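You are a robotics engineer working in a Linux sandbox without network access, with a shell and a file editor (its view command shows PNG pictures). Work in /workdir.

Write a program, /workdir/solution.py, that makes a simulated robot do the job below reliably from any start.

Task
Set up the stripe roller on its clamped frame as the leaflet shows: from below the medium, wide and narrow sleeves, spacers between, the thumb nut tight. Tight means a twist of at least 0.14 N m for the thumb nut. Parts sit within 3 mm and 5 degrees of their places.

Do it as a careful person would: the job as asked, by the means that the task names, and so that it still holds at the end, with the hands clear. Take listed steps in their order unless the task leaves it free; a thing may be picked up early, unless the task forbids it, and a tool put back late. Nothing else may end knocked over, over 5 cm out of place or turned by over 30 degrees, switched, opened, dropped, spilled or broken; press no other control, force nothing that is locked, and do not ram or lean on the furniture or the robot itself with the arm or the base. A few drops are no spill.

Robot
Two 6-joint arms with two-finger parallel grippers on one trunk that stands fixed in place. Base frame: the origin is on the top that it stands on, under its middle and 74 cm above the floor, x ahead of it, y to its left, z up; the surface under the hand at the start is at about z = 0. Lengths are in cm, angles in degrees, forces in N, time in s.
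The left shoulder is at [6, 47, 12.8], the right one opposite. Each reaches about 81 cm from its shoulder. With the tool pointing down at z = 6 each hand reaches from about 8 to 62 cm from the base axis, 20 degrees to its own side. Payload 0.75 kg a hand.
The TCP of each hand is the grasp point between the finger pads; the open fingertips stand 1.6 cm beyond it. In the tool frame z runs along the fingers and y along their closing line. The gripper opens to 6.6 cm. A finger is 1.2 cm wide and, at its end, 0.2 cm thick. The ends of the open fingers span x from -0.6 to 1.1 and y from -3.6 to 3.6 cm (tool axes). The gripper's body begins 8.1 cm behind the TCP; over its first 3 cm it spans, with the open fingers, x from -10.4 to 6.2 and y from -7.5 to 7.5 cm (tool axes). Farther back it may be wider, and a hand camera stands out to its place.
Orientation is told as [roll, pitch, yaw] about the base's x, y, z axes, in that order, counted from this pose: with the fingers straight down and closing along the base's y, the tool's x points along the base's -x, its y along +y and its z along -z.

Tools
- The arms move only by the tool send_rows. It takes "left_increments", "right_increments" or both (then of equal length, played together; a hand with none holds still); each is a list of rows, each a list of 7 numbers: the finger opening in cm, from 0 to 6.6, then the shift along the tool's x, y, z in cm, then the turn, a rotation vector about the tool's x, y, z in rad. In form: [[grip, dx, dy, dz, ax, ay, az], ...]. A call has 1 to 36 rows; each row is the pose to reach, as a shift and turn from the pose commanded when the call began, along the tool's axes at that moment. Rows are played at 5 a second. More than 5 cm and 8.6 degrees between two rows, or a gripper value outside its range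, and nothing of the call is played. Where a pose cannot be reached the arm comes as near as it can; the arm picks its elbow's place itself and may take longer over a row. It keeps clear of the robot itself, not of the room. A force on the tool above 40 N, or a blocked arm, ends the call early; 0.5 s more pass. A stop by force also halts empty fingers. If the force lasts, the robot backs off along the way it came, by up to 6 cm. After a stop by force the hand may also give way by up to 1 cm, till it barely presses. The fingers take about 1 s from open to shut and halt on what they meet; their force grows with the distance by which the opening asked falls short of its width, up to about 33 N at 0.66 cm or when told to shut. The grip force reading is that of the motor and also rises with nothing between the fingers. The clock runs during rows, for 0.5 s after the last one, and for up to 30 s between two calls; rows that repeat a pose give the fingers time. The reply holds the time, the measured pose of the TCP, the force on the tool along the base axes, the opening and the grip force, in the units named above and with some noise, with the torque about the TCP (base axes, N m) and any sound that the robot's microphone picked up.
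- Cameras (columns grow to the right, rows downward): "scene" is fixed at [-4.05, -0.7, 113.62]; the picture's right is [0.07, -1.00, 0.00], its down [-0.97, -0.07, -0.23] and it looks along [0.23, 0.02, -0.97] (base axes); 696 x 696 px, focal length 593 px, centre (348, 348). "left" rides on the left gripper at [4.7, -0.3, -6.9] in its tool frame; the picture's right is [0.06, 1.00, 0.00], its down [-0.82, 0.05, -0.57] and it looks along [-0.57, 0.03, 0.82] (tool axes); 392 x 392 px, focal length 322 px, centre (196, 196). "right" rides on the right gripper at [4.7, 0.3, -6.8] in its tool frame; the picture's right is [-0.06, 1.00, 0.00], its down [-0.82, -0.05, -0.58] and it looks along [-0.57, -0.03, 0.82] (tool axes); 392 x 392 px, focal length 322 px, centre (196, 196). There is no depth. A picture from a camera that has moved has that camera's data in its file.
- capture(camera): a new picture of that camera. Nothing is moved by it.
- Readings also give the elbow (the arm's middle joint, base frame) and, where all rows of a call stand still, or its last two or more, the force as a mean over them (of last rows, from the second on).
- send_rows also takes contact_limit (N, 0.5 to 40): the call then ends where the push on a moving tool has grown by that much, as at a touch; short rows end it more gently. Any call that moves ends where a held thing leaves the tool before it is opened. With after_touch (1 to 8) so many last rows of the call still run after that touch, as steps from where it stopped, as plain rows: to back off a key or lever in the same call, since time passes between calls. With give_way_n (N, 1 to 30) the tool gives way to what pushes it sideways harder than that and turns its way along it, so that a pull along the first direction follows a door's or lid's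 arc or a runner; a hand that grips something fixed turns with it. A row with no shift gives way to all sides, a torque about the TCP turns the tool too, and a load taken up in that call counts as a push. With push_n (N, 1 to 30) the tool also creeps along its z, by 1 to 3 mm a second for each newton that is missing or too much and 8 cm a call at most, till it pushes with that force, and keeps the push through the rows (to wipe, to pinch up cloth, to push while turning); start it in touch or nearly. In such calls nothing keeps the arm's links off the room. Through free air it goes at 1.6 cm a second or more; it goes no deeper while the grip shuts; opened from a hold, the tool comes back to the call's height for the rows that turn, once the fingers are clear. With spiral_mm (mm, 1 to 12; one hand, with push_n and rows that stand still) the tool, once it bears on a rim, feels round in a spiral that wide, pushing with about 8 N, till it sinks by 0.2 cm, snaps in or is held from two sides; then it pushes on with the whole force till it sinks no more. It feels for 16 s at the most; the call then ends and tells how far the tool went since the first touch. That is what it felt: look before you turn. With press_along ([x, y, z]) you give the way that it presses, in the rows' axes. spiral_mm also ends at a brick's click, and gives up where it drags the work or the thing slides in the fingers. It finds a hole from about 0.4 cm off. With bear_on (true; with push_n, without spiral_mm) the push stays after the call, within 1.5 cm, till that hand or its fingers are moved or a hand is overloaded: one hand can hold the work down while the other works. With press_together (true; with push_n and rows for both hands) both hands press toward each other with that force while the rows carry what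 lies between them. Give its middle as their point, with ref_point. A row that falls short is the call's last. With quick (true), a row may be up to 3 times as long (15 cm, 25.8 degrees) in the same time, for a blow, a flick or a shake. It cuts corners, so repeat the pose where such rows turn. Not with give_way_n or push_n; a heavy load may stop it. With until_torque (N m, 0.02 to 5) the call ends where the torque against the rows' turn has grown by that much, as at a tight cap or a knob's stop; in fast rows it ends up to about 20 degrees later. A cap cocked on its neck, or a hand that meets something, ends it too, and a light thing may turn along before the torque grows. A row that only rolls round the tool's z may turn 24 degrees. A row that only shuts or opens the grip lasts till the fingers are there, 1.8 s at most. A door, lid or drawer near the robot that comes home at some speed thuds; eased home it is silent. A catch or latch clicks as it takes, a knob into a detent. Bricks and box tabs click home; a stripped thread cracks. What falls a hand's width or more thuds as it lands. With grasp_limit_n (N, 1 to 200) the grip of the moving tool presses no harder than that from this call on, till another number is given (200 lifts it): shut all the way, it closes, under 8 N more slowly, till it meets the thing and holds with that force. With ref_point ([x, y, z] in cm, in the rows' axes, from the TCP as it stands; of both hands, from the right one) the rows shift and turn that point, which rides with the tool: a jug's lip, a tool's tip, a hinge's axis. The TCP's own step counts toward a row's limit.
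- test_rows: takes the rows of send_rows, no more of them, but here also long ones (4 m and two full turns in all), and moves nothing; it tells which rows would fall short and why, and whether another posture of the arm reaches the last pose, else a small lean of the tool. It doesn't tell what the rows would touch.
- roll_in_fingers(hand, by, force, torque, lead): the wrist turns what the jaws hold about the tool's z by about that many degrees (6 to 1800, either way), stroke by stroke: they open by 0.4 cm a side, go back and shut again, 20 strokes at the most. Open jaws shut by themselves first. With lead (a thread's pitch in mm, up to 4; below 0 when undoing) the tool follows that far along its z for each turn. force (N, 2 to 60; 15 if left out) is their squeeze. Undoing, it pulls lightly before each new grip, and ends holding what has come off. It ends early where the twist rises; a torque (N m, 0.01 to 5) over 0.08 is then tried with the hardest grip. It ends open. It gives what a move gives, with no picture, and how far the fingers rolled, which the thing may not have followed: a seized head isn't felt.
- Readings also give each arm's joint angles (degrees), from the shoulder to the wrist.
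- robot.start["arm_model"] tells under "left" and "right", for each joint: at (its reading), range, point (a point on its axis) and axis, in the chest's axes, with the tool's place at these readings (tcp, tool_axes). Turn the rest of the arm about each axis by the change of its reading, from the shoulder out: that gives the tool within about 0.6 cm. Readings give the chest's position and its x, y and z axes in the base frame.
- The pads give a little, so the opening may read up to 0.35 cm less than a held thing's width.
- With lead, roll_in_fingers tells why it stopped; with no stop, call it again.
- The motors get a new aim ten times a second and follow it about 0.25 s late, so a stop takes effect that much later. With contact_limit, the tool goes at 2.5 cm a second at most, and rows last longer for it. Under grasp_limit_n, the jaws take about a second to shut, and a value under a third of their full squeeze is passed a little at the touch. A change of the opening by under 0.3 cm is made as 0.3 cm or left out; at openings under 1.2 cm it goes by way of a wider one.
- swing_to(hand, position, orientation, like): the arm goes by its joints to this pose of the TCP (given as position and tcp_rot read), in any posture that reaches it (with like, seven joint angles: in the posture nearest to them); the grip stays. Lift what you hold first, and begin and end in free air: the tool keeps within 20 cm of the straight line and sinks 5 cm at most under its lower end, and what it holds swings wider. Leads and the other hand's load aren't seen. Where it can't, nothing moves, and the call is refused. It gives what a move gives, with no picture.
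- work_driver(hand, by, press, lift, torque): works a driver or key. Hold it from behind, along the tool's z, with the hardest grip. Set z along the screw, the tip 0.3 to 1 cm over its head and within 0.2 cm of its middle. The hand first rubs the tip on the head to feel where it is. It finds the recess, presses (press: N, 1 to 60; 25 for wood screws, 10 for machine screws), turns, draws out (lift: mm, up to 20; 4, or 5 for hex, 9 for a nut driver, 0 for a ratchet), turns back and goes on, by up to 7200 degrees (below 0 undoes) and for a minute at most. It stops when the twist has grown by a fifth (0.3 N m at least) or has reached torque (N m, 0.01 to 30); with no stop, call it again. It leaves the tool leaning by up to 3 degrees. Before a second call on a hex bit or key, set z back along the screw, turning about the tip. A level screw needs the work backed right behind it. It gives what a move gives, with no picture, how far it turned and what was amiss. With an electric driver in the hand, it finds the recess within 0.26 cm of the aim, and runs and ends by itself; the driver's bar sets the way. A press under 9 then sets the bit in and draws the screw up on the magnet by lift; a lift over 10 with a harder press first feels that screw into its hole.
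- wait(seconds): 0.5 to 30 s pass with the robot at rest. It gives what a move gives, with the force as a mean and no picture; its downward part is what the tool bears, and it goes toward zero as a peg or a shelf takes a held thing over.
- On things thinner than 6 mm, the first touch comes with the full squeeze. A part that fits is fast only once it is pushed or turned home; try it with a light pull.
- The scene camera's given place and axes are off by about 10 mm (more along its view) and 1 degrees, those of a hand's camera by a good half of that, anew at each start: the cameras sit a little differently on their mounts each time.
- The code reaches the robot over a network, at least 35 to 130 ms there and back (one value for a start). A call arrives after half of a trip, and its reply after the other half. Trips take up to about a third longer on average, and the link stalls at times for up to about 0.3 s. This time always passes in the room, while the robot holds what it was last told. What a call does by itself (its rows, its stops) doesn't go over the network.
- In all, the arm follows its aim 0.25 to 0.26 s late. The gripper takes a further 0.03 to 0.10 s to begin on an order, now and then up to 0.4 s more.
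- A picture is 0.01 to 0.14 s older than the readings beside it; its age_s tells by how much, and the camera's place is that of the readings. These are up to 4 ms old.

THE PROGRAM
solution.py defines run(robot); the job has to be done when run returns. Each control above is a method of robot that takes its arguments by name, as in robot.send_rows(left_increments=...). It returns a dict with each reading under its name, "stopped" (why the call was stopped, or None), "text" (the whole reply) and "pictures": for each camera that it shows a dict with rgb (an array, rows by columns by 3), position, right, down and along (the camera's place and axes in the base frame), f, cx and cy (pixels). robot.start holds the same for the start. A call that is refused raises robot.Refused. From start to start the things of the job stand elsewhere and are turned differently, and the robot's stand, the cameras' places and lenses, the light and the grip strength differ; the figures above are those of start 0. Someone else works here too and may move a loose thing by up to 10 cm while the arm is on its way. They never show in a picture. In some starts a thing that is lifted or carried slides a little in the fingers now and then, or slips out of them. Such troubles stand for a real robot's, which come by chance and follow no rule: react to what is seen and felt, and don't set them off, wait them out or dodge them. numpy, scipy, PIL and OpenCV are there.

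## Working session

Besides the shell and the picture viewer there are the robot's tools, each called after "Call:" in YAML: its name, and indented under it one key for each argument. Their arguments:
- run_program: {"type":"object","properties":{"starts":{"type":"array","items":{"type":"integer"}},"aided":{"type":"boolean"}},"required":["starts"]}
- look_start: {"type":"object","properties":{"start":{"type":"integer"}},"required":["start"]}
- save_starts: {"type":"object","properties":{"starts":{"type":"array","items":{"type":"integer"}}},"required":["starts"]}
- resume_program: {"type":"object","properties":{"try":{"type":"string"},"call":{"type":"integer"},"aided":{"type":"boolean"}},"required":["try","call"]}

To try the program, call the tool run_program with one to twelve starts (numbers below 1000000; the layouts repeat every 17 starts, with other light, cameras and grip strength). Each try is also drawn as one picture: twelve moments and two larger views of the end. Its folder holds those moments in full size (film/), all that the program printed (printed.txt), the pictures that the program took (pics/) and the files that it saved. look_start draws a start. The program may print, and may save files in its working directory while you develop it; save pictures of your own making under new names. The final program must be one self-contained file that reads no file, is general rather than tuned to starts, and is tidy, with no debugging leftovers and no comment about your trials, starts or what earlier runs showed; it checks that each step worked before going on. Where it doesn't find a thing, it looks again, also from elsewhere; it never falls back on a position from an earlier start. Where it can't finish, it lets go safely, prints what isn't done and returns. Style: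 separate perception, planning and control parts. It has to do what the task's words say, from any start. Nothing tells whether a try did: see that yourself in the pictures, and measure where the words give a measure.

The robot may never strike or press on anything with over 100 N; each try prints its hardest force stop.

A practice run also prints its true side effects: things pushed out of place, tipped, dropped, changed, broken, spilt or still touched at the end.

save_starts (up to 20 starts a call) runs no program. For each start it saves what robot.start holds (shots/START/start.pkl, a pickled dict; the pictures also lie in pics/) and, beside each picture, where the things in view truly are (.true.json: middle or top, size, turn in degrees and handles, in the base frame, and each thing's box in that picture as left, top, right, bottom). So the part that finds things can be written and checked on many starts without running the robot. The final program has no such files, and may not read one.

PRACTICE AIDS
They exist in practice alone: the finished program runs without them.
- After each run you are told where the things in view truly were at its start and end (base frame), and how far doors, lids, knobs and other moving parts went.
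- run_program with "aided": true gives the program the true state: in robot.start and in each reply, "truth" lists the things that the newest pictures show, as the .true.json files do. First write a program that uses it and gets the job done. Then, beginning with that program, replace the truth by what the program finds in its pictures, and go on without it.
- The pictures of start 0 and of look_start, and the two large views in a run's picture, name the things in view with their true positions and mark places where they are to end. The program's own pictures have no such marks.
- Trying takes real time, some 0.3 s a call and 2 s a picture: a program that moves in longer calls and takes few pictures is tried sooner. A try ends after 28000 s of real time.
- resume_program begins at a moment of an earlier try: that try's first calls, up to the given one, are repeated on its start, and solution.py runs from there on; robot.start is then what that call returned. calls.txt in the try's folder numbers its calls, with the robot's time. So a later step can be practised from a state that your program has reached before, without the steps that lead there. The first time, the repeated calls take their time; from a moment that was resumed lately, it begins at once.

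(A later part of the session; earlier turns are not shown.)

```bash
cd /workdir/dev; cat src/70_*
```

```text
# ======================================================================== control: the job

STROKE = 165 * DEG      # the wrist turns the nut from this far one way to as far the other way
NUT_CLEAR = 4.6         # the opening at which the fingers pass round the nut
HARDEST = 200           # the grasp limit that is none
ATTEMPTS = 6
TIGHT = 0.22            # N m over the free running twist; 0.14 are asked for


def fused(offsets):
    """The weighted mean of (offset, covariance) pairs, and its spread in the worst level direction."""
    weights = [np.linalg.inv(covariance) for _, covariance in offsets]
    covariance = np.linalg.inv(sum(weights))
    mean = covariance @ sum(w @ offset for w, (offset, _) in zip(weights, offsets))
    return mean, float(np.sqrt(np.linalg.eigvalsh(covariance[:2, :2]).max()))


def fit_target(view, roller, fitted, part, height, held):
    """From a fit of the whole roller, a closer one of the rod or the tube that a part has to go over."""
    screens = [(part_shape(part), held)]
    if part is ORANGE_CAP:
        shape, guess = Shape([(ROD_SECTION, None)]), Guess(roller.pose, (0.2, 0.2, 0.05), 0.1 * DEG, pivot=height * UP)
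        screens.append((stack_shape(fitted), roller.pose))
    elif part is NUT:
        shape = Shape([(ROD_SECTION, None)] + stack_shape(fitted[-2:]).bodies)
        guess = Guess(roller.pose, 0.2, 0.3 * DEG, pivot=height * UP)
        screens.append((stack_shape(fitted[:-2]), roller.pose))
    elif part.entry == TUBE_TOP:
        shape, guess = stack_shape(fitted[1:]), Guess(roller.pose, (0.2, 0.2, 0.05), 1 * DEG, pivot=height * UP)
    else:
        return roller
    fit = fit_shape(view, shape, guess, screens)
    if not fit or fit.support < 0.4:
        return replace(roller, covariance=roller.covariance + np.diag([0.2, 0.2, 0, 0, 0, 0]) ** 2)
    if part is ORANGE_CAP:
        fit.covariance[3:, 3:] += (1 * DEG) ** 2 * np.eye(3)
    return fit


def offset_between(view, held, roller, height):
    """Shift and turn that bring the held part upright onto the roller's axis at a height, with covariance."""
    goal = roller.pose.place(height * UP)
    offset = np.concatenate([goal - held.pose.p, np.cross(held.pose.axis, roller.pose.axis)])
    covariance = 2 * (held.covariance_at(held.pose.p) + roller.covariance_at(goal))
    distance = np.linalg.norm(goal - view.pose.p)
    depth = np.outer(*[unit((goal - view.pose.p) * [1, 1, 0.5])] * 2)
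    covariance[:3, :3] += (0.035 * distance) ** 2 * depth + np.diag([0.02, 0.02, 0.05]) ** 2
    covariance[3:, 3:] += (0.3 * DEG) ** 2 * np.eye(3) + (1.2 * DEG) ** 2 * (np.eye(3) - depth)
    return offset, covariance


class Job:
    def __init__(self, robot):
        self.link = Link(robot)
        self.arms = {side: Arm(self.link, side) for side in ("left", "right")}
        self.room = Room()
        self.scene_error = np.zeros(3)

    def other(self, arm):
        return self.arms["left" if arm.side == "right" else "right"]

    # ---- getting about

    def obstacles(self, arm):
        other = self.other(arm)
        return dict(self.room.obstacles(), other=arm_balls(other.linkage, other.tool, OPEN) + [0, 0, 0, 1.5])

    def travel(self, arm, goal, beside=None):
        space = Space(arm.linkage, self.obstacles(arm), arm.width, arm.load, beside)
        arm.move(route(space, arm.tool, goal))

    def park(self, *arms):
        for arm in arms or self.arms.values():
            if np.linalg.norm(arm.tool.p - parked(arm.linkage).p) > 3:
                self.travel(arm, parked(arm.linkage))

    # ---- finding things

    def without_robot(self, view):
        hulls = [cylinder_hull(Pose(), *TRUNK_FOOT)]
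        for arm in self.arms.values():
            hulls += [cylinder_hull(Pose(arm.linkage.shoulder * [1, 1, 0]), *size) for size in ARM_FOOT]
        return view.without(hulls)

    def survey(self):
        """Bring the room up to date from the scene camera; gives the parts that it sees standing."""
        picture = self.link.picture("scene")
        view = self.without_robot(View(picture, camera_pose(picture).shifted(-self.scene_error)))
        room, seen = self.room, {}
        room.leaflet = room.leaflet or find_leaflet(view)
        room.frame = room.frame or find_frame(view.without(room.hulls()))
        view = view.without(room.hulls(), 0)
        for part, pose in room.loose.items():
            fit = stands(pose) and fit_standing(view, part, pose.p, 0.6)
            if fit:
                seen[part] = fit
                view = view.without([part_hull(part, fit.pose)], 1)
        seen |= find_parts(view, [part for part in LEAFLET_ORDER if part not in [*seen, *room.fitted]])
        room.loose |= {part: Pose(fit.pose.p * [1, 1, 0]) for part, fit in seen.items()}
        return list(seen)

    def looks_over_table(self, near):
        """Views of the hands' cameras down on all of the table, beginning with some places."""
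        grid = sorted(LOOKOUTS, key=lambda spot: min((np.linalg.norm(spot - place) for place in near), default=0))
        for spot in near + grid:
            arm = self.arms["left" if spot[1] > 0 else "right"]
            self.park(self.other(arm))
            with suppress(Trouble):
                self.travel(arm, plan_watch(arm.linkage, arm.mount, self.obstacles(arm), spot, nearest=34, best_tilt=-0.3))
                yield self.without_robot(arm.look())

    def face_roller(self, arm, tilt=25 * DEG):
        self.travel(arm, plan_watch(arm.linkage, arm.mount, self.obstacles(arm), self.room.frame.place(11 * UP),
                                    nearest=28, best_tilt=tilt))

    def sight_frame(self, arm, view, spread, screens=()):
        """Find the roller in a hand's view, and note where it is for this arm."""
        guess = Guess(arm.frame or self.room.frame, (spread, spread, 0.6), arm.tilt_doubt, 2.5 * DEG, 12 * UP)
        fit = fit_with_care(view, roller_shape(self.room.fitted), guess, screens)
        if not fit or fit.support < 0.5:
            raise Trouble(f"the {arm.side} hand's camera does not find the frame")
        arm.frame = upright(arm.learn(fit, 12, self.room.frame), 12)
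        return fit.pose

    def sight_on_rod(self, arm, part):
        """Where a part is on the rod, by a hand's camera; None if it is not seen there."""
        view = arm.look()
        frame = self.sight_frame(arm, view, 0.6, [(part_shape(part), arm.frame.shifted(part.seat * UP))])
        fit = find_on_rod(view, part, roller_shape(self.room.fitted), frame)
        return fit and self.room.frame @ frame.inverse() @ fit.pose

    def get_ready(self, attempt):
        """Find the things with the arms out of the way, and bring the three cameras to agree."""
        self.survey()
        self.park()
        self.room = room = Room()
        self.survey()
        if not room.frame:
            room.frame = next(filter(None, map(find_frame, self.looks_over_table([]))), None)
        if not room.frame:
            raise Trouble("the frame is not to be seen")
        for arm in self.arms.values():
            arm.frame = None
            arm.set_grip(OPEN)
            is_sure = arm.find_mount()
            self.face_roller(arm, (25, 10, 40)[attempt % 3] * DEG)
            if not is_sure:
                arm.find_mount()
            self.sight_frame(arm, arm.look(), 1.8)
        error = room.frame.p - np.mean([arm.frame.p for arm in self.arms.values()], 0)
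        self.scene_error = room.frame.p * UP + error * [1, 1, 0]
        room.shift(-self.scene_error)

    def search_rod(self, part):
        """Where a part is on the rod, by the hand that sees it lower; None if neither does."""
        found = []
        for arm in self.arms.values():
            with suppress(Trouble):
                self.face_roller(arm)
                found.append(self.sight_on_rod(arm, part))
        return min(filter(None, found), key=lambda pose: pose.p[2], default=None)

    def without_others(self, view, part):
        """A hand's view with the known things masked; those that look like the part, where the view has them."""
        view = view.without(self.room.hulls((POST, HANDLE, *WIRES)))
        for other, pose in self.room.loose.items():
            if other is not part:
                fit = other.colour == part.colour and stands(pose) and fit_standing(view, other, pose.p, 1.0)
                view = view.without([part_hull(other, fit.pose if fit else pose)])
        return view

    def search_table(self, part, near):
        """Where and how a part rests, by the hands' cameras; None if they do not find it."""
        fits = []
        for view in self.looks_over_table(near):
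            fit = find_stray(self.without_others(view, part), part, self.room.frame)
            if fit and not self.room.is_taken(part, fit.pose):
                fits.append(fit)
                if fit.support > 0.7 and fit.seen > 0.85:
                    return fit.pose
        return max(fits, key=lambda fit: fit.support * fit.seen).pose if fits else None

    def locate(self, part, is_doubtful):
        """Find a part by the scene camera and, where that fails or may mislead, by the hands' cameras."""
        room, last = self.room, self.room.loose.get(part)
        self.park()
        if part in self.survey() and not is_doubtful and (not last or stands(last)):
            return room.loose[part]
        near = [pose.p * [1, 1, 0] for pose in dict.fromkeys([room.loose.get(part), last]) if pose]
        pose = self.search_rod(part) or self.search_table(part, near)
        self.park()
        if not pose:
            raise Trouble(f"the {part.name} is not to be seen")
        room.loose[part] = squared_up(part, pose, [arm.linkage for arm in self.arms.values()])
        return room.loose[part]

    # ---- taking a part

    def check_identity(self, part, view, guess, score):
        """Make sure from close by that a sleeve is not one of the others."""
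        loose = self.room.loose
        for other in [other for other in loose if other is not part and other.colour == part.colour]:
            fit = fit_shape(view, part_shape(other), guess)
            if fit and fit.support > 0.6 and fit.score > score + 0.08:
                loose[part], loose[other] = loose[other], loose[part]
                raise Trouble(f"what was taken for the {part.name} is the {other.name}")

    def sight_part(self, arm, part, pose, spread):
        """Where a part is, by the hand's camera. One that stands on the table also shows how the arm is off."""
        view, known = arm.look(), self.room.loose[part]
        pivot, tilt = part.grip_height * UP, arm.tilt_doubt + (0 if stands(known) else 3 * DEG)
        guess = Guess(Pose(pose.place(pivot) - known.R @ pivot, known.R),
                      (spread, spread, min(spread, 0.6 if stands(known) else 1.3)), tilt, pivot=pivot)
        fit = fit_shape(view, part_shape(part), guess, [(roller_shape(self.room.fitted), arm.frame)])
        if spread > 1:
            self.check_identity(part, view, guess, fit.score if fit else 0)
        if not is_clear(fit):
            raise Trouble(f"the {part.name} is not where it was")
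        if not stands(known):
            return upright(fit.pose, part.grip_height) if is_upright(known) else fit.pose
        pose = Pose(upright(arm.learn(fit, part.grip_height), part.grip_height).p)
        self.room.loose[part] = Pose(pose.p * [1, 1, 0])
        return pose

    def sight_load(self, arm, view):
        """Fit the held part in its own hand's view."""
        part, _ = arm.load
        fits = [fit_shape(view, part_shape(part), Guess(arm.held, 0.3, 3 * DEG, pivot=part.grip_height * UP))]
        if not fits[0] or fits[0].support < 0.8:
            guess = Guess(arm.held, (0.5, 0.5, 0.7), 7 * DEG, pivot=part.grip_height * UP)
            fits.append(fit_shape(view, part_shape(part), guess, count=8, budget=100000))
        fit = max(filter(None, fits), key=lambda fit: fit.score + 0.08 * (fit is fits[0]), default=None)
        if not is_clear(fit):
            raise Trouble(f"the {part.name} does not sit in the fingers as it should")
        arm.load = part, arm.tool.inverse() @ fit.pose
        return fit

    def pick(self, arm, part, azimuth, tilt):
        pose = self.room.loose[part]
        arm.grip = part.opening
        self.travel(arm, backed(grasp(part, pose, azimuth, tilt), STANDOFF))
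        pose = self.sight_part(arm, part, pose, 1.3)
        arm.settle(backed(grasp(part, pose, azimuth, tilt), 3.5), 0.3, 0.5)
        pose = self.sight_part(arm, part, pose, 0.4)
        arm.settle(grasp(part, pose, azimuth, tilt), 0.15, 0.2)
        pose = self.sight_part(arm, part, pose, 0.2)
        goal = grasp(part, pose, azimuth, tilt)
        if np.linalg.norm(goal.p - arm.tool.p) > 0.18:
            arm.settle(goal, 0.12, 0.15)
        in_hand = arm.tool.inverse() @ pose
        arm.set_grip(0.0, grasp_limit_n=HARDEST)
        if not arm.grips(part):
            raise Trouble(f"the fingers did not close on the {part.name}")
        arm.load = part, in_hand
        del self.room.loose[part]
        self.lift(arm)
        self.sight_load(arm, arm.look())

    def lift(self, arm):
        """Lift the held part straight up, off the table or off the rod."""
        rise = max(0.5, ROD_TIP + 1.5 - arm.held.p[2]) if self.room.is_at_rod(arm.held) else 3
        goal = arm.tool.shifted(rise * UP)
        arm.move(line(arm.tool, goal, 0.8))
        if arm.miss(goal)[2] < -max(1.3, 0.2 * rise) and arm.reading("force")[2] < -PRESSING:
            raise Trouble(f"the {arm.load[0].name} does not come up")

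    def put_down(self, arm, place, azimuth):
        part = arm.load[0]
        self.travel(arm, arm.holding(place, azimuth).shifted(5 * UP))
        with suppress(Trouble):
            self.sight_load(arm, arm.look())
        arm.lower(arm.settle(arm.holding(place, azimuth).shifted(1.2 * UP), 0.3, 0.3), 1.7, 0.3)
        self.let_go(arm)
        self.room.loose[part] = Pose(place)

    def let_go(self, arm):
        part = arm.load[0]
        self.room.loose[part] = arm.held
        arm.set_grip(part.release)
        arm.load = None
        arm.move(line(arm.tool, backed(arm.tool, 7), 1.2))

    # ---- putting a part on the rod

    def watch(self, arm, azimuth, height, across):
        """Set the other hand's camera on the roller, clear of where this arm is going to work."""
        part, watcher, frame = arm.load[0], self.other(arm), self.room.frame
        tools = [arm.holding(frame.place(h * UP), azimuth) for h in (height + 4, height, part.seat)]
        if part is NUT:
            tools += [tools[1] @ Pose(R=about_z(angle)) for angle in np.arange(1, 8) * 45 * DEG]
        sweep = np.vstack([arm_balls(arm.linkage, tool, OPEN) for tool in tools])
        obstacles = dict(self.room.obstacles(), other=sweep + [0, 0, 0, 1.5])
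        point = frame.place((max(height, 8) - 0.5) * UP)
        self.travel(watcher, plan_watch(watcher.linkage, watcher.mount, obstacles, point, across))

    def offset_by_watcher(self, arm, height, spread):
        """The held part's offset by the other hand's camera, in a list that is empty if it does not see enough."""
        part, watcher = arm.load[0], self.other(arm)
        shape, roller = part_shape(part), roller_shape(self.room.fitted)
        pivot = min(height, ROD_TIP) * UP
        view = watcher.look()
        across = Pose(watcher.frame.p - arm.frame.p)
        guess = Guess(watcher.frame, spread, watcher.tilt_doubt, 1.5 * DEG, pivot)
        stack = fit_shape(view.without(finger_hulls(across @ arm.tool, arm.width), 6), roller, guess,
                          [(shape, across @ arm.held)])
        if not stack or stack.support < 0.45:
            return []
        across = Pose(stack.pivot - arm.frame.place(pivot))
        view = view.without(finger_hulls(across @ arm.tool, arm.width), 4)
        held = fit_shape(view, shape, Guess(across @ arm.held, 0.45, 1.5 * DEG), [(roller, stack.pose)])
        if not is_clear(held):
            return []
        watcher.frame = upright(watcher.learn(stack, pivot[2]), pivot[2])
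        return [offset_between(view, held, fit_target(view, stack, self.room.fitted, part, height, held.pose), height)]

    def offset_by_holder(self, arm, height):
        """The same by the holding hand's camera."""
        part, view = arm.load[0], arm.look()
        held = self.sight_load(arm, view)
        if part is TUBE:
            return []
        guess = Guess(arm.frame, 0.4, 0.8 * DEG, 1.5 * DEG, min(height, ROD_TIP) * UP)
        stack = fit_shape(view, roller_shape(self.room.fitted), guess, [(part_shape(part), held.pose)])
        if not stack or stack.support < 0.5:
            return []
        return [offset_between(view, held, fit_target(view, stack, self.room.fitted, part, height, held.pose), height)]

    def measure(self, arm, height, tolerance=np.inf):
        """Shift and turn that the held part needs to be on the roller's axis at a height, by both hands' cameras."""
        offsets = self.offset_by_holder(arm, height) + self.offset_by_watcher(arm, height, 0.4)
        if not offsets or fused(offsets)[1] > tolerance:
            self.watch(arm, arm.azimuth, height, self.other(arm).azimuth)
            offsets += self.offset_by_watcher(arm, height, 0.7)
        if not offsets:
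            raise Trouble(f"neither hand sees the {arm.load[0].name} at the roller")
        offset = fused(offsets)[0]
        arm.frame = Pose(arm.held.p + offset[:3] - height * UP, arm.frame.R)
        return offset

    def line_up(self, arm, height, tolerance):
        """Bring the held part onto the roller's axis at a height; gives the tool's pose for that."""
        for _ in range(5):
            offset = self.measure(arm, height, 1.6 * tolerance)
            goal = arm.tool.turned(turn(offset[3:]), arm.held.p).shifted(offset[:3])
            near = np.linalg.norm(offset[:3] * [1, 1, 0.3]) < 4 * tolerance and np.linalg.norm(offset[3:]) < 2 * DEG
            goal = arm.settle(goal, tolerance, min(0.4, 2.5 * tolerance))
            if near:
                return goal
        raise Trouble(f"the {arm.load[0].name} could not be lined up")

    def bring_over(self, arm, azimuth):
        """Carry the held part to a little over what it has to fit."""
        part = arm.load[0]
        goal = arm.holding(arm.frame.place((ROD_TIP + 1.4) * UP), azimuth)
        self.travel(arm, goal.shifted((0.8 if part is NUT else 1.5) * UP))
        self.watch(arm, azimuth, ROD_TIP - 0.7, azimuth)
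        self.sight_frame(self.other(arm), self.other(arm).look(), 0.7)
        arm.settle(goal, 0.3, 0.4)
        goal = self.line_up(arm, ROD_TIP + 1, 0.2)
        if part.entry < ROD_TIP and not arm.lower(goal, ROD_TIP + 0.3 - part.entry, 3):
            raise Trouble(f"the {part.name} did not pass over the rod")
        if part is TUBE:
            self.watch(arm, azimuth, part.entry, azimuth)
            self.offset_by_watcher(arm, part.entry, 0.7)

    def enter(self, arm):
        """Get the held part started on what it has to fit; gives the tool's pose and the part's height then."""
        part = arm.load[0]
        for _ in range(5):
            goal = self.line_up(arm, part.entry + 0.35, 0.08)
            if arm.lower(goal, 1.1, 0.28):
                miss = self.measure(arm, part.entry - 0.75)
                if miss[2] > -0.35 and np.hypot(*miss[:2]) < 0.8:
                    return goal.shifted((miss[2] - 1.1) * UP), part.entry - 0.75
            arm.settle(goal.shifted(0.2 * UP), 0.3, 0.25)
        raise Trouble(f"the {part.name} does not go on")

    def put_on(self, arm, azimuth):
        part, frame = arm.load[0], self.room.frame
        self.bring_over(arm, azimuth)
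        goal, height = self.enter(arm)
        space = Space(arm.linkage, self.room.obstacles(), part.release, beside="roller")
        lowest = lowest_release(space, part.seat, lambda h: arm.tool.shifted(frame.place(h * UP) - arm.held.p))
        arm.lower(goal, max(0.01, height - lowest - 0.1), 0.5 if part is ORANGE_CAP else 1.5)
        self.let_go(arm)
        self.check_seat(arm, part)

    def check_seat(self, arm, part):
        room = self.room
        room.loose[part] = room.frame.shifted(part.seat * UP)
        self.travel(arm, plan_watch(arm.linkage, arm.mount, self.obstacles(arm),
                                    room.frame.place(max(part.seat, 9) * UP)))
        pose = self.sight_on_rod(arm, part)
        if not pose or abs(pose.p[2] - part.seat) > (0.25 if part is NUT else SEATED):
            raise Trouble(f"the {part.name} is not on its seat")
        room.note_fitted(part)

    # ---- screwing the nut down

    def nut_holds(self, arm):
        """Pull lightly at the gripped nut, and tell whether the thread holds it."""
        low = arm.tool
        arm.move(line(low, low.shifted(0.9 * UP), 0.3), free=False)
        if arm.tool.p[2] - low.p[2] > 0.3:
            return False
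        arm.move([arm.tool.shifted(-0.05 * UP)], free=False)
        return True

    def start_thread(self, arm):
        """Set the nut on the rod's tip and turn it, till it holds against a pull."""
        start = arm.spin_angle
        for _ in range(4):
            goal = self.line_up(arm, ROD_TIP + 0.5, 0.08)
            arm.lower(goal, 1.1, 0.28)
            is_free = not arm.spin(STROKE, 12 * DEG, until_torque=0.15)
            low = arm.tool
            if is_free and self.nut_holds(arm):
                return
            arm.settle(low.shifted(1.2 * UP), 0.3, 0.3)
            arm.spin(start)
        raise Trouble("the thumb nut does not take the thread")

    def regrip_nut(self, arm, lean, spin, force):
        """Let go of the nut, turn the wrist back and take the nut anew, on the wrist's axis."""
        arm.relax()
        arm.set_grip(NUT_CLEAR)
        arm.spin(spin)
        middle, wanted = NUT.grip_height * UP, FINGERTIP * UP
        place = arm.tool.place(wanted)
        for _ in range(6):
            tips = arm.tool.place(wanted)
            fit = fit_shape(arm.look(), part_shape(NUT), Guess(Pose(place - middle), 0.5, 2 * DEG, pivot=middle))
            if not is_clear(fit):
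                break
            place = fit.pivot
            if np.hypot(*(place - tips)[:2]) < 0.3 and -0.3 < tips[2] - place[2] < 0.3:
                arm.set_grip(0.0, grasp_limit_n=force)
                if arm.grips(NUT):
                    return fit.pose
                break
            arm.settle(arm.tool.turned(turn_onto(arm.tool.axis, lean), tips).shifted(place - tips), 0.15, 0.18, tries=4)
            arm.relax()
        raise Trouble("the fingers do not get hold of the thumb nut on the rod")

    def tighten(self, arm, lean, free_twist):
        """Turn the nut on in small steps with the hardest grip, and tell whether it came tight."""
        self.regrip_nut(arm, lean, -STROKE / 2, HARDEST)
        width = arm.width
        for _ in range(14):
            stopped = arm.spin(arm.spin_angle + 3 * DEG)
            if arm.twist > free_twist + TIGHT:
                return True
            if stopped or arm.width < width - 0.1:
                break
        return False

    def screw_down(self, arm, lean):
        """Run the nut down stroke by stroke, and tighten it."""
        free_twists, arm.load = [0.06], None
        self.room.loose[NUT] = self.room.frame.shifted((NUT.seat + 0.3) * UP)
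        for _ in range(14):
            self.regrip_nut(arm, lean, -STROKE, 15)
            if not arm.spin(STROKE, 14 * DEG, until_torque=0.08):
                free_twists.append(arm.twist)
            elif self.tighten(arm, lean, np.median(free_twists)):
                arm.relax()
                arm.set_grip(NUT_CLEAR)
                arm.spin(0.0)
                arm.move(line(arm.tool, backed(arm.tool, 3.5), 1.2))
                return
        raise Trouble("the thumb nut does not come tight")

    def screw_on(self, arm, azimuth):
        self.bring_over(arm, azimuth)
        lean = arm.tool.axis
        self.start_thread(arm)
        self.screw_down(arm, lean)
        self.check_seat(self.other(arm), NUT)

    def go_on_screwing(self, arm, azimuth, tilt):
        """Take the nut where it is on the rod, and screw it down from there."""
        pose = Pose(arm.frame.place(self.room.loose[NUT].p * UP))
        goal = grasp(NUT, pose, azimuth, tilt)
        arm.grip = NUT_CLEAR
        self.travel(arm, backed(goal, 2.5), beside=NUT)
        pose = self.sight_part(arm, NUT, pose, 0.8)
        arm.settle(grasp(NUT, Pose(pose.p), azimuth, tilt), 0.2, 0.25)
        pose = self.regrip_nut(arm, goal.axis, arm.spin_angle, HARDEST)
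        in_hand = arm.tool.inverse() @ pose
        if self.nut_holds(arm):
            self.screw_down(arm, goal.axis)
            self.check_seat(self.other(arm), NUT)
        else:
            arm.load = NUT, in_hand
            del self.room.loose[NUT]
            self.screw_on(arm, azimuth)

    # ---- the whole job

    def set_aside(self, arm):
        """Lift the held part clear and stand it on the table."""
        self.lift(arm)
        self.park(self.other(arm))
        self.put_down(arm, *plan_setting_down(arm.linkage, self.obstacles(arm), arm.load[0], arm.holding))

    def clear_hand(self, arm):
        """Stand what the hand holds on the table; failing that, open the fingers and back them off."""
        for _ in range(2):
            if arm.load and arm.grips(arm.load[0]):
                with suppress(*SETBACKS):
                    return self.set_aside(arm)
        if arm.load:
            self.room.loose[arm.load[0]], arm.load = arm.held, None
        arm.set_grip(min(OPEN, max(arm.width + 1.5, NUT_CLEAR)))
        if arm.tool.p[2] < ROD_TIP + 2:
            arm.follow(line(arm.tool, backed(arm.tool, 4), 1.2))

    def carry_out(self, part, plan):
        arm = self.arms[plan.side]
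        try:
            if part is NUT and self.room.is_at_rod(self.room.loose[NUT]):
                return self.go_on_screwing(arm, plan.put_azimuth, plan.tilt)
            self.pick(arm, part, plan.pick_azimuth, plan.tilt)
            if plan.place is not None:
                return self.put_down(arm, plan.place, plan.put_azimuth)
            return (self.screw_on if part is NUT else self.put_on)(arm, plan.put_azimuth)
        except SETBACKS:
            self.clear_hand(arm)
            raise

    def fit(self, part, failed, attempt):
        """Bring a part from wherever it is to its seat; plans that fail are added to a list."""
        room = self.room
        for relays in range(3):
            pose = self.locate(part, attempt > 1 and not relays)
            if not room.is_at_rod(pose) or part is not NUT and pose.p[2] > part.seat + SEATED:
                plan = (plan_part(self.arms, room, part, failed, choosy=not relays)
                        or plan_relay(self.arms, room, part, failed))
            elif part is NUT:
                plan = best_fitting(self.arms, room, part, failed)[1]
            else:
                return room.note_fitted(part)
            failed.append(plan)
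            self.carry_out(part, plan)
            failed.pop()
            if part in room.fitted:
                return
        raise Trouble(f"the {part.name} cannot be brought to the rod")

    def run(self):
        persist(self.get_ready)
        for part in LEAFLET_ORDER:
            persist(self.fit, part, [])


def persist(step, *arguments):
    """Try a step several times; it is told the number of the attempt."""
    for attempt in range(ATTEMPTS - 1):
        try:
            return step(*arguments, attempt)
        except SETBACKS as trouble:
            print("Trying again:", trouble)
    return step(*arguments, ATTEMPTS - 1)


def run(robot):
    job = Job(robot)
    try:
        job.run()
        print("Done: all parts are on the rod and the thumb nut is tight.")
    except SETBACKS as trouble:
        missing = ", ".join(part.name for part in LEAFLET_ORDER if part not in job.room.fitted)
        print(f"Not done: {trouble}. Still to be fitted: {missing}.")
    for arm in job.arms.values():
        with suppress(Trouble):
            job.park(arm)
```

```bash
cd /workdir/dev; cat src/50_*
```

```text
# ======================================================================== planning: arm and room

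class Trouble(Exception):
    """A step did not work out; the job may try it again."""


SETBACKS = (Trouble, ValueError, IndexError, cv2.error)     # the others come of pictures that show nothing to fit


def gap_to_walls(points):
    return min((points[..., :2] - ROOM[0]).min(), (ROOM[1] - points[..., :2]).min())


class Linkage:
    """One arm's links. Its angles are swing, lift, elbow bend, forearm roll, wrist pitch and spin."""

    def __init__(self, model, chest):
        points = np.array([*model["point"], model["tcp"]]) + chest
        self.shoulder = points[1]
        self.upper, self.fore, self.hand = np.linalg.norm(np.diff(points[[1, 3, 5, 7]], axis=0), axis=1)
        self.inward = -np.sign(self.shoulder[1])

    def bearing(self, point):
        return np.arctan2(point[1] - self.shoulder[1], point[0] - self.shoulder[0])

    def wrist(self, tool):
        """Swing, level distance and rise from the shoulder to the wrist."""
        x, y, rise = tool.p - self.hand * tool.axis - self.shoulder
        return np.array([np.arctan2(y, x), np.hypot(x, y), rise])

    def with_wrist(self, swing, away, rise, axes):
        return Pose(self.shoulder + away * heading(swing) + rise * UP + self.hand * axes[:, 2], axes)

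    def angles(self, tool):
        swing, away, rise = self.wrist(tool)
        a, b = self.upper, self.fore
        bend = np.arccos(np.clip((away ** 2 + rise ** 2 - a * a - b * b) / (2 * a * b), -1, 1))
        lift = np.arctan2(rise, away) + np.arctan2(b * np.sin(bend), a + b * np.cos(bend))
        w = (about_z(swing) @ about_y(np.pi / 2 - lift + bend)).T @ tool.R
        return np.array([swing, lift, bend, np.arctan2(w[1, 2], w[0, 2]),
                         np.arccos(np.clip(w[2, 2], -1, 1)), np.arctan2(w[2, 1], -w[2, 0])])

    def chain(self, angles):
        """Each joint's axis and a point on it, and the tool's pose."""
        swing, lift, bend, roll, pitch, spin = angles
        upper = about_z(swing) @ about_y(np.pi / 2 - lift)
        fore = upper @ about_y(bend) @ about_z(roll)
        tool = fore @ about_y(pitch) @ about_z(spin)
        elbow = self.shoulder + self.upper * upper[:, 2]
        wrist = elbow + self.fore * fore[:, 2]
        return (np.array([UP, -upper[:, 1], upper[:, 1], fore[:, 2], fore[:, 1], tool[:, 2]]),
                np.array([self.shoulder, self.shoulder, elbow, wrist, wrist, wrist]),
                Pose(wrist + self.hand * tool[:, 2], tool))

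    def pose(self, angles):
        return self.chain(angles)[2]

    def ease(self, tool):
        """How far a pose is from the arm's limits, in about cm; below zero it is out of reach."""
        swing, away, rise = self.wrist(tool)
        _, lift, _, roll, pitch, spin = self.angles(tool) / DEG
        elbow_corner = self.shoulder + self.upper * np.cos((lift + 11.3) * DEG) * heading(swing)
        swing *= self.inward / DEG
        degrees = min(swing + 50, 140 - swing, lift - 11, 130 - lift, 150 - abs(roll),
                      pitch - 18, 121 - pitch, 165 - abs(spin))
        return min(self.upper + self.fore - 0.15 - np.hypot(away, rise), away - 12, degrees / 4,
                   gap_to_walls(elbow_corner) - 5.5)


def lattice(corners, step):
    """Points over a parallelogram, its sides included."""
    a, b = corners[1] - corners[0], corners[3] - corners[0]
    u, v = (np.linspace(0, 1, int(np.linalg.norm(side) / step) + 2) for side in (a, b))
    return (corners[0] + u[:, None, None] * a + v[:, None] * b).reshape(-1, 3)


def balls(points, radius=0.0):
    return np.column_stack([points, np.full(len(points), radius)])


def box_balls(pose, box, step):
    corners = box_corners(*box)
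    faces = ([1, 3, 7, 5], [0, 1, 3, 2], [4, 5, 7, 6], [0, 1, 5, 4], [2, 3, 7, 6], [0, 2, 6, 4])
    return balls(pose.place(np.unique(np.vstack([lattice(corners[f], step) for f in faces]).round(2), axis=0)))


def cylinder_balls(pose, radius, low, high):
    rim = [radius * heading(a) for a in np.linspace(0, 2 * np.pi, max(12, int(4 * radius)), endpoint=False)]
    return balls(pose.place(np.vstack([rim + h * UP for h in np.linspace(low, high, int(high - low) + 2)])))


def rod_balls(start, end, radius):
    return balls(np.linspace(start, end, int(2 * np.linalg.norm(end - start) / max(radius, 1)) + 2), radius)


def arm_balls(linkage, tool, width):
    _, (shoulder, _, elbow, wrist, *_), _ = linkage.chain(linkage.angles(tool))
    return np.vstack([box_balls(tool, box, 2.5) for box in (*HAND_BOXES, *finger_boxes(width))]
                     + [rod_balls(shoulder, elbow, 6), rod_balls(elbow, wrist, LINK_RADIUS)])


@lru_cache(maxsize=None)
def finger_boxes(width):
    cuts = (0, 0.8, 1.8, 3, 4.5, 6.5, 9.7)
    pieces = [np.vstack([finger_slice(side, width, back) for back in backs])
              for side in (-1, 1) for backs in zip(cuts, cuts[1:])]
    return np.array([[np.maximum(piece.min(0), -3.0 - 9 * UP - [0, 9, 0]), piece.max(0)] for piece in pieces])


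def gap_to_boxes(points, radii, boxes):
    if not len(points):
        return np.inf
    out = np.maximum(boxes[:, 0] - points[:, None], points[:, None] - boxes[:, 1])
    return (np.linalg.norm(np.maximum(out, 0), axis=2) + np.minimum(out.max(2), 0) - radii[:, None]).min()


def gap_to_segment(things, start, end):
    rest, along = things[:, :3] - start, unit(end - start)
    rest -= np.clip(rest @ along, 0, np.linalg.norm(end - start))[:, None] * along
    return (np.linalg.norm(rest, axis=1) - things[:, 3]).min()


@dataclass
class Room:
    """What is known to stand on the table."""
    frame: Pose = None
    leaflet: Pose = None
    loose: dict = field(default_factory=dict)     # part: pose
    fitted: list = field(default_factory=list)

    def shift(self, by):
        self.frame, self.leaflet = (pose and pose.shifted(by) for pose in (self.frame, self.leaflet))
        self.loose = {part: pose.shifted(by * [1, 1, 0]) for part, pose in self.loose.items()}

    def note_fitted(self, part):
        del self.loose[part]
        self.fitted.append(part)

    def is_at_rod(self, pose):
        return pose.p[2] > WASHER_TOP - 1 and np.hypot(*(pose.p - self.frame.p)[:2]) < 3

    def is_taken(self, part, pose):
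        """Whether another part of the same colour is known to be at a place."""
        return any(other is not part and other.colour == part.colour and np.hypot(*(there.p - pose.p)[:2]) < 3.5
                   for other, there in self.loose.items())

    def hulls(self, boxes=(BOARD, POST, HANDLE)):
        """Corners of the things that hide or mimic loose parts in a picture."""
        hulls = [self.leaflet.place(leaflet_page())] if self.leaflet else []
        if self.frame:
            hulls += [self.frame.place(box_corners(*box)) for box in boxes]
            hulls += [part_hull(part, self.frame.shifted(part.seat * UP)) for part in self.fitted]
        return hulls

    def obstacles(self):
        """Balls (x, y, z, radius) over the surfaces of all things, by thing."""
        things = {part: cylinder_balls(pose, part.radius, 0, part.height) for part, pose in self.loose.items()}
        things["trunk"] = np.vstack([rod_balls(0 * UP, 70 * UP, 3.0), cylinder_balls(Pose(), *TRUNK_FOOT)])
        if self.leaflet:
            page = leaflet_page()
            back = page + [[LEAFLET_DEPTH, 0, 0], [LEAFLET_DEPTH, 0, 0], [0, 0, 0], [0, 0, 0]]
            things["leaflet"] = balls(self.leaflet.place(np.vstack([lattice(page, 2), lattice(back, 3)])), 1.0)
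        if self.frame:
            things["frame"] = np.vstack([box_balls(self.frame, box, 1.2) for box in (BOARD, POST, HANDLE, *WIRES)])
            things["roller"] = np.vstack(
                [rod_balls(self.frame.place(2 * UP), self.frame.place((ROD_TIP - ROD_RADIUS) * UP), ROD_RADIUS)]
                + [cylinder_balls(self.frame, part.radius, part.seat, part.seat + part.height) for part in self.fitted])
        return things


class Space:
    """How much room one arm has. The fingers and what they hold may touch the thing named `beside`."""

    def __init__(self, linkage, obstacles, width=OPEN, load=None, beside=None):
        foot = Pose(linkage.shoulder * [1, 1, 0])
        obstacles = dict(obstacles, foot=np.vstack([cylinder_balls(foot, *size) for size in FOOT_KEEP_OUT]))
        self.linkage = linkage
        self.balls = np.vstack(list(obstacles.values()))
        self.is_beside = np.concatenate([np.full(len(b), name == beside) for name, b in obstacles.items()])
        self.is_foot = np.concatenate([np.full(len(b), name == "foot") for name, b in obstacles.items()])
        self.fingers = finger_boxes(round(width, 1))
        self.load = load
        self.body = np.array(HAND_BOXES)
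        self.corners = np.vstack([box_corners(*box) for box in HAND_BOXES])

    def gap(self, tool):
        """Least gap to anything; that of the hand's body counts less, as its place is less sure."""
        points, radii = tool.local(self.balls[:, :3]), self.balls[:, 3]
        near = np.linalg.norm(points + 9 * UP, axis=1) < 19 + radii
        apart = near & ~self.is_beside
        corners = tool.place(self.corners)
        gaps = [gap_to_boxes(points[near], radii[near], self.body) - 0.4,
                gap_to_boxes(points[apart], radii[apart], self.fingers),
                corners[:, 2].min() - 0.4, gap_to_walls(corners)]
        if self.load:
            part, grip = self.load
            box = np.array([[[-part.radius, -part.radius, 0], [part.radius, part.radius, part.height]]])
            gaps.append(gap_to_boxes(grip.local(points[apart]), radii[apart], box))
        _, (_, _, elbow, wrist, *_), _ = self.linkage.chain(self.linkage.angles(tool))
        return min(*gaps, gap_to_segment(self.balls[~self.is_foot], elbow, wrist) - LINK_RADIUS)

    def merit(self, tools):
        """How good some poses are, by their room and reach; None if one will not do."""
        ease = min(self.linkage.ease(tool) for tool in tools)
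        gap = min(self.gap(tool) for tool in tools) if ease > 0 else -1
        if gap < 0:
            return None
        return -1.5 * max(0, 1.5 - gap) ** 2 - 0.1 * max(0, 3 - gap) - 0.08 * max(0, 3 - ease) ** 2


# ======================================================================== planning: ways and poses

STANDOFF = 10.0     # from where a hand first looks at what it is going to take
TILTS = {tilt: -0.0015 * (tilt - 28) ** 2 for tilt in (-40, -20, -12, 0, 12, 20, 28, 35, 42, 48, 60, 75, 90)}
LOOKOUTS = [np.array([x, y, 0.0]) for x, most in ((12, 27), (30, 45), (48, 45)) for y in range(-most, most + 1, 18)]


def steps_between(a, b, length, angle):
    return max(1, int(np.ceil(max(np.linalg.norm(b.p - a.p) / length,
                                  np.linalg.norm(turn_vector(b.R @ a.R.T)) / angle))))


def line(a, b, length=2.0, angle=5 * DEG):
    count = steps_between(a, b, length, angle)
    return [a.towards(b, (k + 1) / count) for k in range(count)]


def arc(linkage, a, b):
    """Poses from a to b that swing round the shoulder."""
    start, end = linkage.wrist(a), linkage.wrist(b)
    first, last = Pose(start, about_z(-start[0]) @ a.R), Pose(end, about_z(-end[0]) @ b.R)

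    def at(share):
        own = first.towards(last, share)
        return linkage.with_wrist(*own.p, about_z(own.p[0]) @ own.R)

    count = sum(steps_between(at(s), at(s + 0.25), 2.8, 6 * DEG) for s in np.arange(4) / 4)
    return [at((k + 1) / count) for k in range(count)]


def route(space, start, goal):
    """The best way from start to goal: straight; up, round the shoulder and down; or by a detour."""
    linkage = space.linkage

    def raised(tool, level, pull):
        swing, away, rise = linkage.wrist(tool)
        higher = rise + max(0, level - tool.p[2])
        most = np.sqrt(max((linkage.upper + linkage.fore - 1.5) ** 2 - higher ** 2, 0))
        away = min(away, most) if higher > rise else away
        return [linkage.with_wrist(swing, r, higher, tool.R) for r in (away, max(away - pull, min(away, 20)))]

    def ways():
        yield line(start, goal)
        for pull, level in product((0, 10, 22), (0, 18, 24, 30, 36)):
            (a, b), (d, c) = raised(start, level, pull), raised(goal, level, pull)
            yield line(start, a) + line(a, b) + arc(linkage, b, c) + line(c, d) + line(d, goal)
        dice = np.random.default_rng(0)
        for count in range(300):
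            if lowest < 12 + count / 2:
                return
            a, c = (backed(tool, dice.uniform(0, 8)).shifted(dice.uniform(0, 16) * dice.random() * UP)
                    for tool in (start, goal))
            direct = arc(linkage, a, c)
            b = direct[dice.integers(len(direct))].shifted([*dice.normal(0, 6, 2), dice.uniform(0, 10)])
            yield line(start, a) + arc(linkage, a, b) + arc(linkage, b, c) + line(c, goal)

    if space.gap(goal) < -0.8 or linkage.ease(goal) < -0.8:
        raise Trouble("the arm has no room where it has to go")
    ends = min(space.gap(start), space.gap(goal))
    least_ease = min(0, linkage.ease(start), linkage.ease(goal)) - 0.1
    best, lowest = None, np.inf
    for way in ways():
        cost = 0.15 * len(way)
        for tool in way:
            if cost >= lowest:
                break
            gap = space.gap(tool)
            blocked = gap < min(ends, 0.3) - 0.3 or linkage.ease(tool) < least_ease
            cost += np.inf if blocked else max(0, 3 - gap) ** 2 + 20 * max(0, 1 - gap) ** 2
        if cost < lowest:
            best, lowest = way, cost
    if best is None:
        raise Trouble("there is no free way for the arm")
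    return best


def parked(linkage):
    return linkage.with_wrist(0, 28, 32, tool_axes(0, 20 * DEG))


def grasp(part, pose, azimuth, tilt):
    """The tool's pose that pinches a part; both angles count as if it stood. The nut is taken on the wrist's axis."""
    axes = tool_axes(azimuth, tilt)
    tip = FINGERTIP * UP if part is NUT and abs(tilt) < 11 * DEG else FINGERTIP
    return pose @ Pose(part.grip_height * UP - axes @ tip, axes)


def backed(tool, distance):
    return tool.shifted(-distance * tool.axis)


def aimed(mount, point, azimuth, tilt, distance):
    """The tool's pose that has its camera look at a point from a distance."""
    axes = tool_axes(azimuth, tilt)
    return Pose(point - axes @ mount.place(distance * UP), axes)


def best_of(options, judge):
    """The (merit, choice) of the best among (bonus, option) pairs, or None.

    The judge gives an option's (merit, choice), where merit is 0 at best, or None if it will not do.
    """
    best = None
    for bonus, option in sorted(options, key=lambda pair: -pair[0]):
        if best and best[0] >= bonus - 0.03:
            break
        verdict = judge(option)
        if verdict and verdict[0] is not None and (not best or verdict[0] + bonus > best[0]):
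            best = verdict[0] + bonus, verdict[1]
    return best


def azimuths(linkage, point, most):
    """Directions for the hand at a point, with a bonus for those in line with the arm."""
    return [(-0.35 * aside ** 2, linkage.bearing(point) + aside) for aside in np.arange(-most, most + 1, 10) * DEG]


def squared_up(part, pose, linkages):
    """A found pose, made upright if it is nearly so. A part that is the same either way up gets
    that end for its top which is higher or, if it lies, nearer to an arm."""
    middle = pose.place(part.height / 2 * UP)
    to_arm = min((linkage.shoulder - middle for linkage in linkages), key=np.linalg.norm)
    axis = -pose.axis if part.is_reversible and pose.axis @ (UP + 0.3 * unit(to_arm * [1, 1, 0])) < 0 else pose.axis
    if angle_between(axis, UP) > 8 * DEG:
        return Pose(middle - part.height / 2 * axis, turn_onto(UP, axis))
    foot = middle - part.height / 2 * UP
    return Pose(foot * [1, 1, foot[2] > BOARD[1][2] / 2])


def plan_pick(linkage, obstacles, part, pose, tilt, shunned=()):
    """Merit and azimuth of the best way to take a part from a pose, or to put it there."""
    space = Space(linkage, obstacles, part.opening, beside=part)

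    def judge(azimuth):
        tool = grasp(part, pose, azimuth, tilt)
        slant = abs(tool.R[2, 1])
        if tool.place(FINGERTIP)[2] - slant * part.opening / 2 < 0.3:
            return None
        merit = space.merit([backed(tool, d) for d in (0, 2, 5, STANDOFF)] + [tool.shifted(h * UP) for h in (3, 8)])
        return None if merit is None else (merit - 4 * slant, azimuth)

    def malus(azimuth):
        return sum(angle_between(heading(azimuth), heading(other)) < 25 * DEG for other in shunned)

    return best_of([(bonus - malus(azimuth), azimuth) for bonus, azimuth in azimuths(linkage, pose.p, 170)], judge)


def lowest_release(space, seat, tool_at):
    """The lowest height over its seat down to which the hand can follow a part along the rod."""
    for height in np.arange(seat, ROD_TIP, 0.5)[::-1]:
        tool = tool_at(height)
        if space.linkage.ease(tool) < 0 or min(space.gap(tool), space.gap(backed(tool, 3))) < 0.6:
            return height + 0.5
    return seat


def plan_fitting(linkage, obstacles, part, frame, tilt):
    """Merit and azimuth of the best way to put a part on the rod."""
    space = Space(linkage, obstacles, part.release, beside="roller")

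    def judge(azimuth):
        def tool_at(height):
            return grasp(part, Pose(frame.place(height * UP)), azimuth, tilt)

        merit = space.merit([tool_at(ROD_TIP + (0.5 if part is NUT else 1.5)), tool_at(part.entry)])
        if merit is None or part is NUT and linkage.ease(tool_at(ROD_TIP + 0.5)) < 1.9:
            return None
        fall = lowest_release(space, part.seat, tool_at) - part.seat
        return (merit - 0.2 * fall, azimuth) if fall <= max(0, part.entry - part.seat - 4) else None

    return best_of(azimuths(linkage, frame.p, 60), judge)


def plan_watch(linkage, mount, obstacles, point, other_azimuth=None, nearest=18, best_tilt=42 * DEG):
    """A pose from which a hand's camera sees a point from the side, if asked across another view."""
    space = Space(linkage, obstacles)
    screens = np.vstack([thing for name, thing in obstacles.items() if name not in ("roller", "other")])
    screens = screens[np.linalg.norm((screens[:, :3] - point)[:, :2], axis=1) > 4]

    def judge(tool):
        merit = space.merit([tool])
        sight = gap_to_segment(screens, point, tool.place(mount.p))
        return None if merit is None else (merit - 0.3 * np.clip(3 - sight, 0, 3) ** 2, tool)

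    options = [(bonus - 0.08 * distance - 3 * (tilt - best_tilt) ** 2
                + (0 if other_azimuth is None else 1.5 * abs(np.sin(azimuth - other_azimuth))),
                aimed(mount, point, azimuth, tilt, distance))
               for (bonus, azimuth), tilt, distance
               in product(azimuths(linkage, point, 50), np.array([-10, 10, 22, 32, 42, 50]) * DEG,
                          nearest + np.array([0, 3, 7]))]
    best = best_of(options, judge)
    if not best:
        raise Trouble("there is no place to watch the rod from")
    return best[1]


@dataclass
class Plan:
    """Which hand takes a part and how it stands at both ends; the second is the rod, or a place on the table."""
    side: str
    tilt: float
    pick_azimuth: float
    put_azimuth: float
    place: np.ndarray = None


def leans(sides, tilts, failed):
    """Hands and tilts, with each tilt's bonus and a malus for what plans that failed had."""
    return [(bonus - sum(0.4 + 0.6 * (plan.tilt == tilt * DEG) for plan in failed if plan.side == side),
             (side, tilt * DEG)) for side in sides for tilt, bonus in tilts.items()]


def tilts_for(part):
    """Tilts in degrees for putting a part on the rod, with a bonus for the handiest.

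    The wrist turns the nut, and has to be near upright for it.
    """
    if part is NUT:
        return {tilt: -0.5 * tilt for tilt in range(11)}
    return {tilt: bonus for tilt, bonus in TILTS.items() if -20 <= tilt <= 42}


def best_fitting(arms, room, part, failed):
    """Merit and plan of the best way to put a part on the rod, wherever it comes from."""
    others = {name: thing for name, thing in room.obstacles().items() if name is not part}

    def judge(option):
        side, tilt = option
        put = plan_fitting(arms[side].linkage, others, part, arms[side].frame, tilt)
        return put and (put[0], Plan(side, tilt, put[1], put[1]))

    best = best_of(leans(arms, tilts_for(part), failed), judge)
    if not best:
        raise Trouble(f"no hand can put the {part.name} on the rod")
    return best


def plan_part(arms, room, part, failed, choosy):
    """The plan that takes a part straight to the rod; None if there is none or, when choosy, no good one."""
    obstacles = room.obstacles()
    others = {name: thing for name, thing in obstacles.items() if name is not part}

    def judge(option):
        side, tilt = option
        linkage = arms[side].linkage
        put = plan_fitting(linkage, others, part, arms[side].frame, tilt)
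        pick = put and plan_pick(linkage, obstacles, part, room.loose[part], tilt, [plan.pick_azimuth for plan in failed])
        return pick and (pick[0] + put[0], Plan(side, tilt, pick[1], put[1]))

    best = best_of(leans(arms, tilts_for(part), failed), judge)
    ideal = choosy and part is NUT and best_fitting(arms, room, part, failed)
    return best[1] if best and not (ideal and best[0] < ideal[0] - 1.5) else None


def free_spots(obstacles):
    """Places on the table, with a bonus for the roomy ones."""
    things = np.vstack(list(obstacles.values()))
    spots = [np.array([x, y, 0.0]) for x, y in product(range(10, 46, 4), range(-28, 29, 4))]
    return [(0.2 * min(10, np.linalg.norm((things[:, :3] - spot)[:, :2], axis=1).min()) - 0.02 * abs(spot[1]), spot)
            for spot in spots]


def plan_setting_down(linkage, obstacles, part, holding):
    """Place and azimuth at which a hand can stand its part on the table; `holding` gives its pose for them."""
    space = Space(linkage, obstacles, part.opening)

    def judge(option):
        tool = holding(*option)
        return space.merit([tool, tool.shifted(5 * UP), backed(tool, 7)]), option

    best = best_of([(roomy + bonus, (spot, azimuth)) for roomy, spot in free_spots(obstacles)
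                    for bonus, azimuth in azimuths(linkage, spot, 30)[::3]], judge)
    if not best:
        raise Trouble(f"there is no place to set the {part.name} down")
    return best[1]


def plan_relay(arms, room, part, failed):
    """The plan that sets a part down where it can be taken to the rod from."""
    obstacles = room.obstacles()
    others = {name: thing for name, thing in obstacles.items() if name is not part}
    taker = best_fitting(arms, room, part, failed)[1]
    spots = free_spots(others)

    def judge(option):
        side, tilt = option
        linkage = arms[side].linkage
        pick = plan_pick(linkage, obstacles, part, room.loose[part], tilt, [plan.pick_azimuth for plan in failed])

        def judge_spot(spot):
            take = plan_pick(arms[taker.side].linkage, others, part, Pose(spot), taker.tilt)
            put = take and plan_pick(linkage, others, part, Pose(spot), tilt)
            return put and (take[0] + put[0], Plan(side, tilt, pick[1], put[1], spot))

        best = pick and best_of(spots, judge_spot)
        return best and (pick[0] + best[0] - 2, best[1])

    best = best_of(leans(arms, TILTS, failed), judge)
    if not best:
        raise Trouble(f"no hand can take the {part.name} from where it is")
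    return best[1]
```

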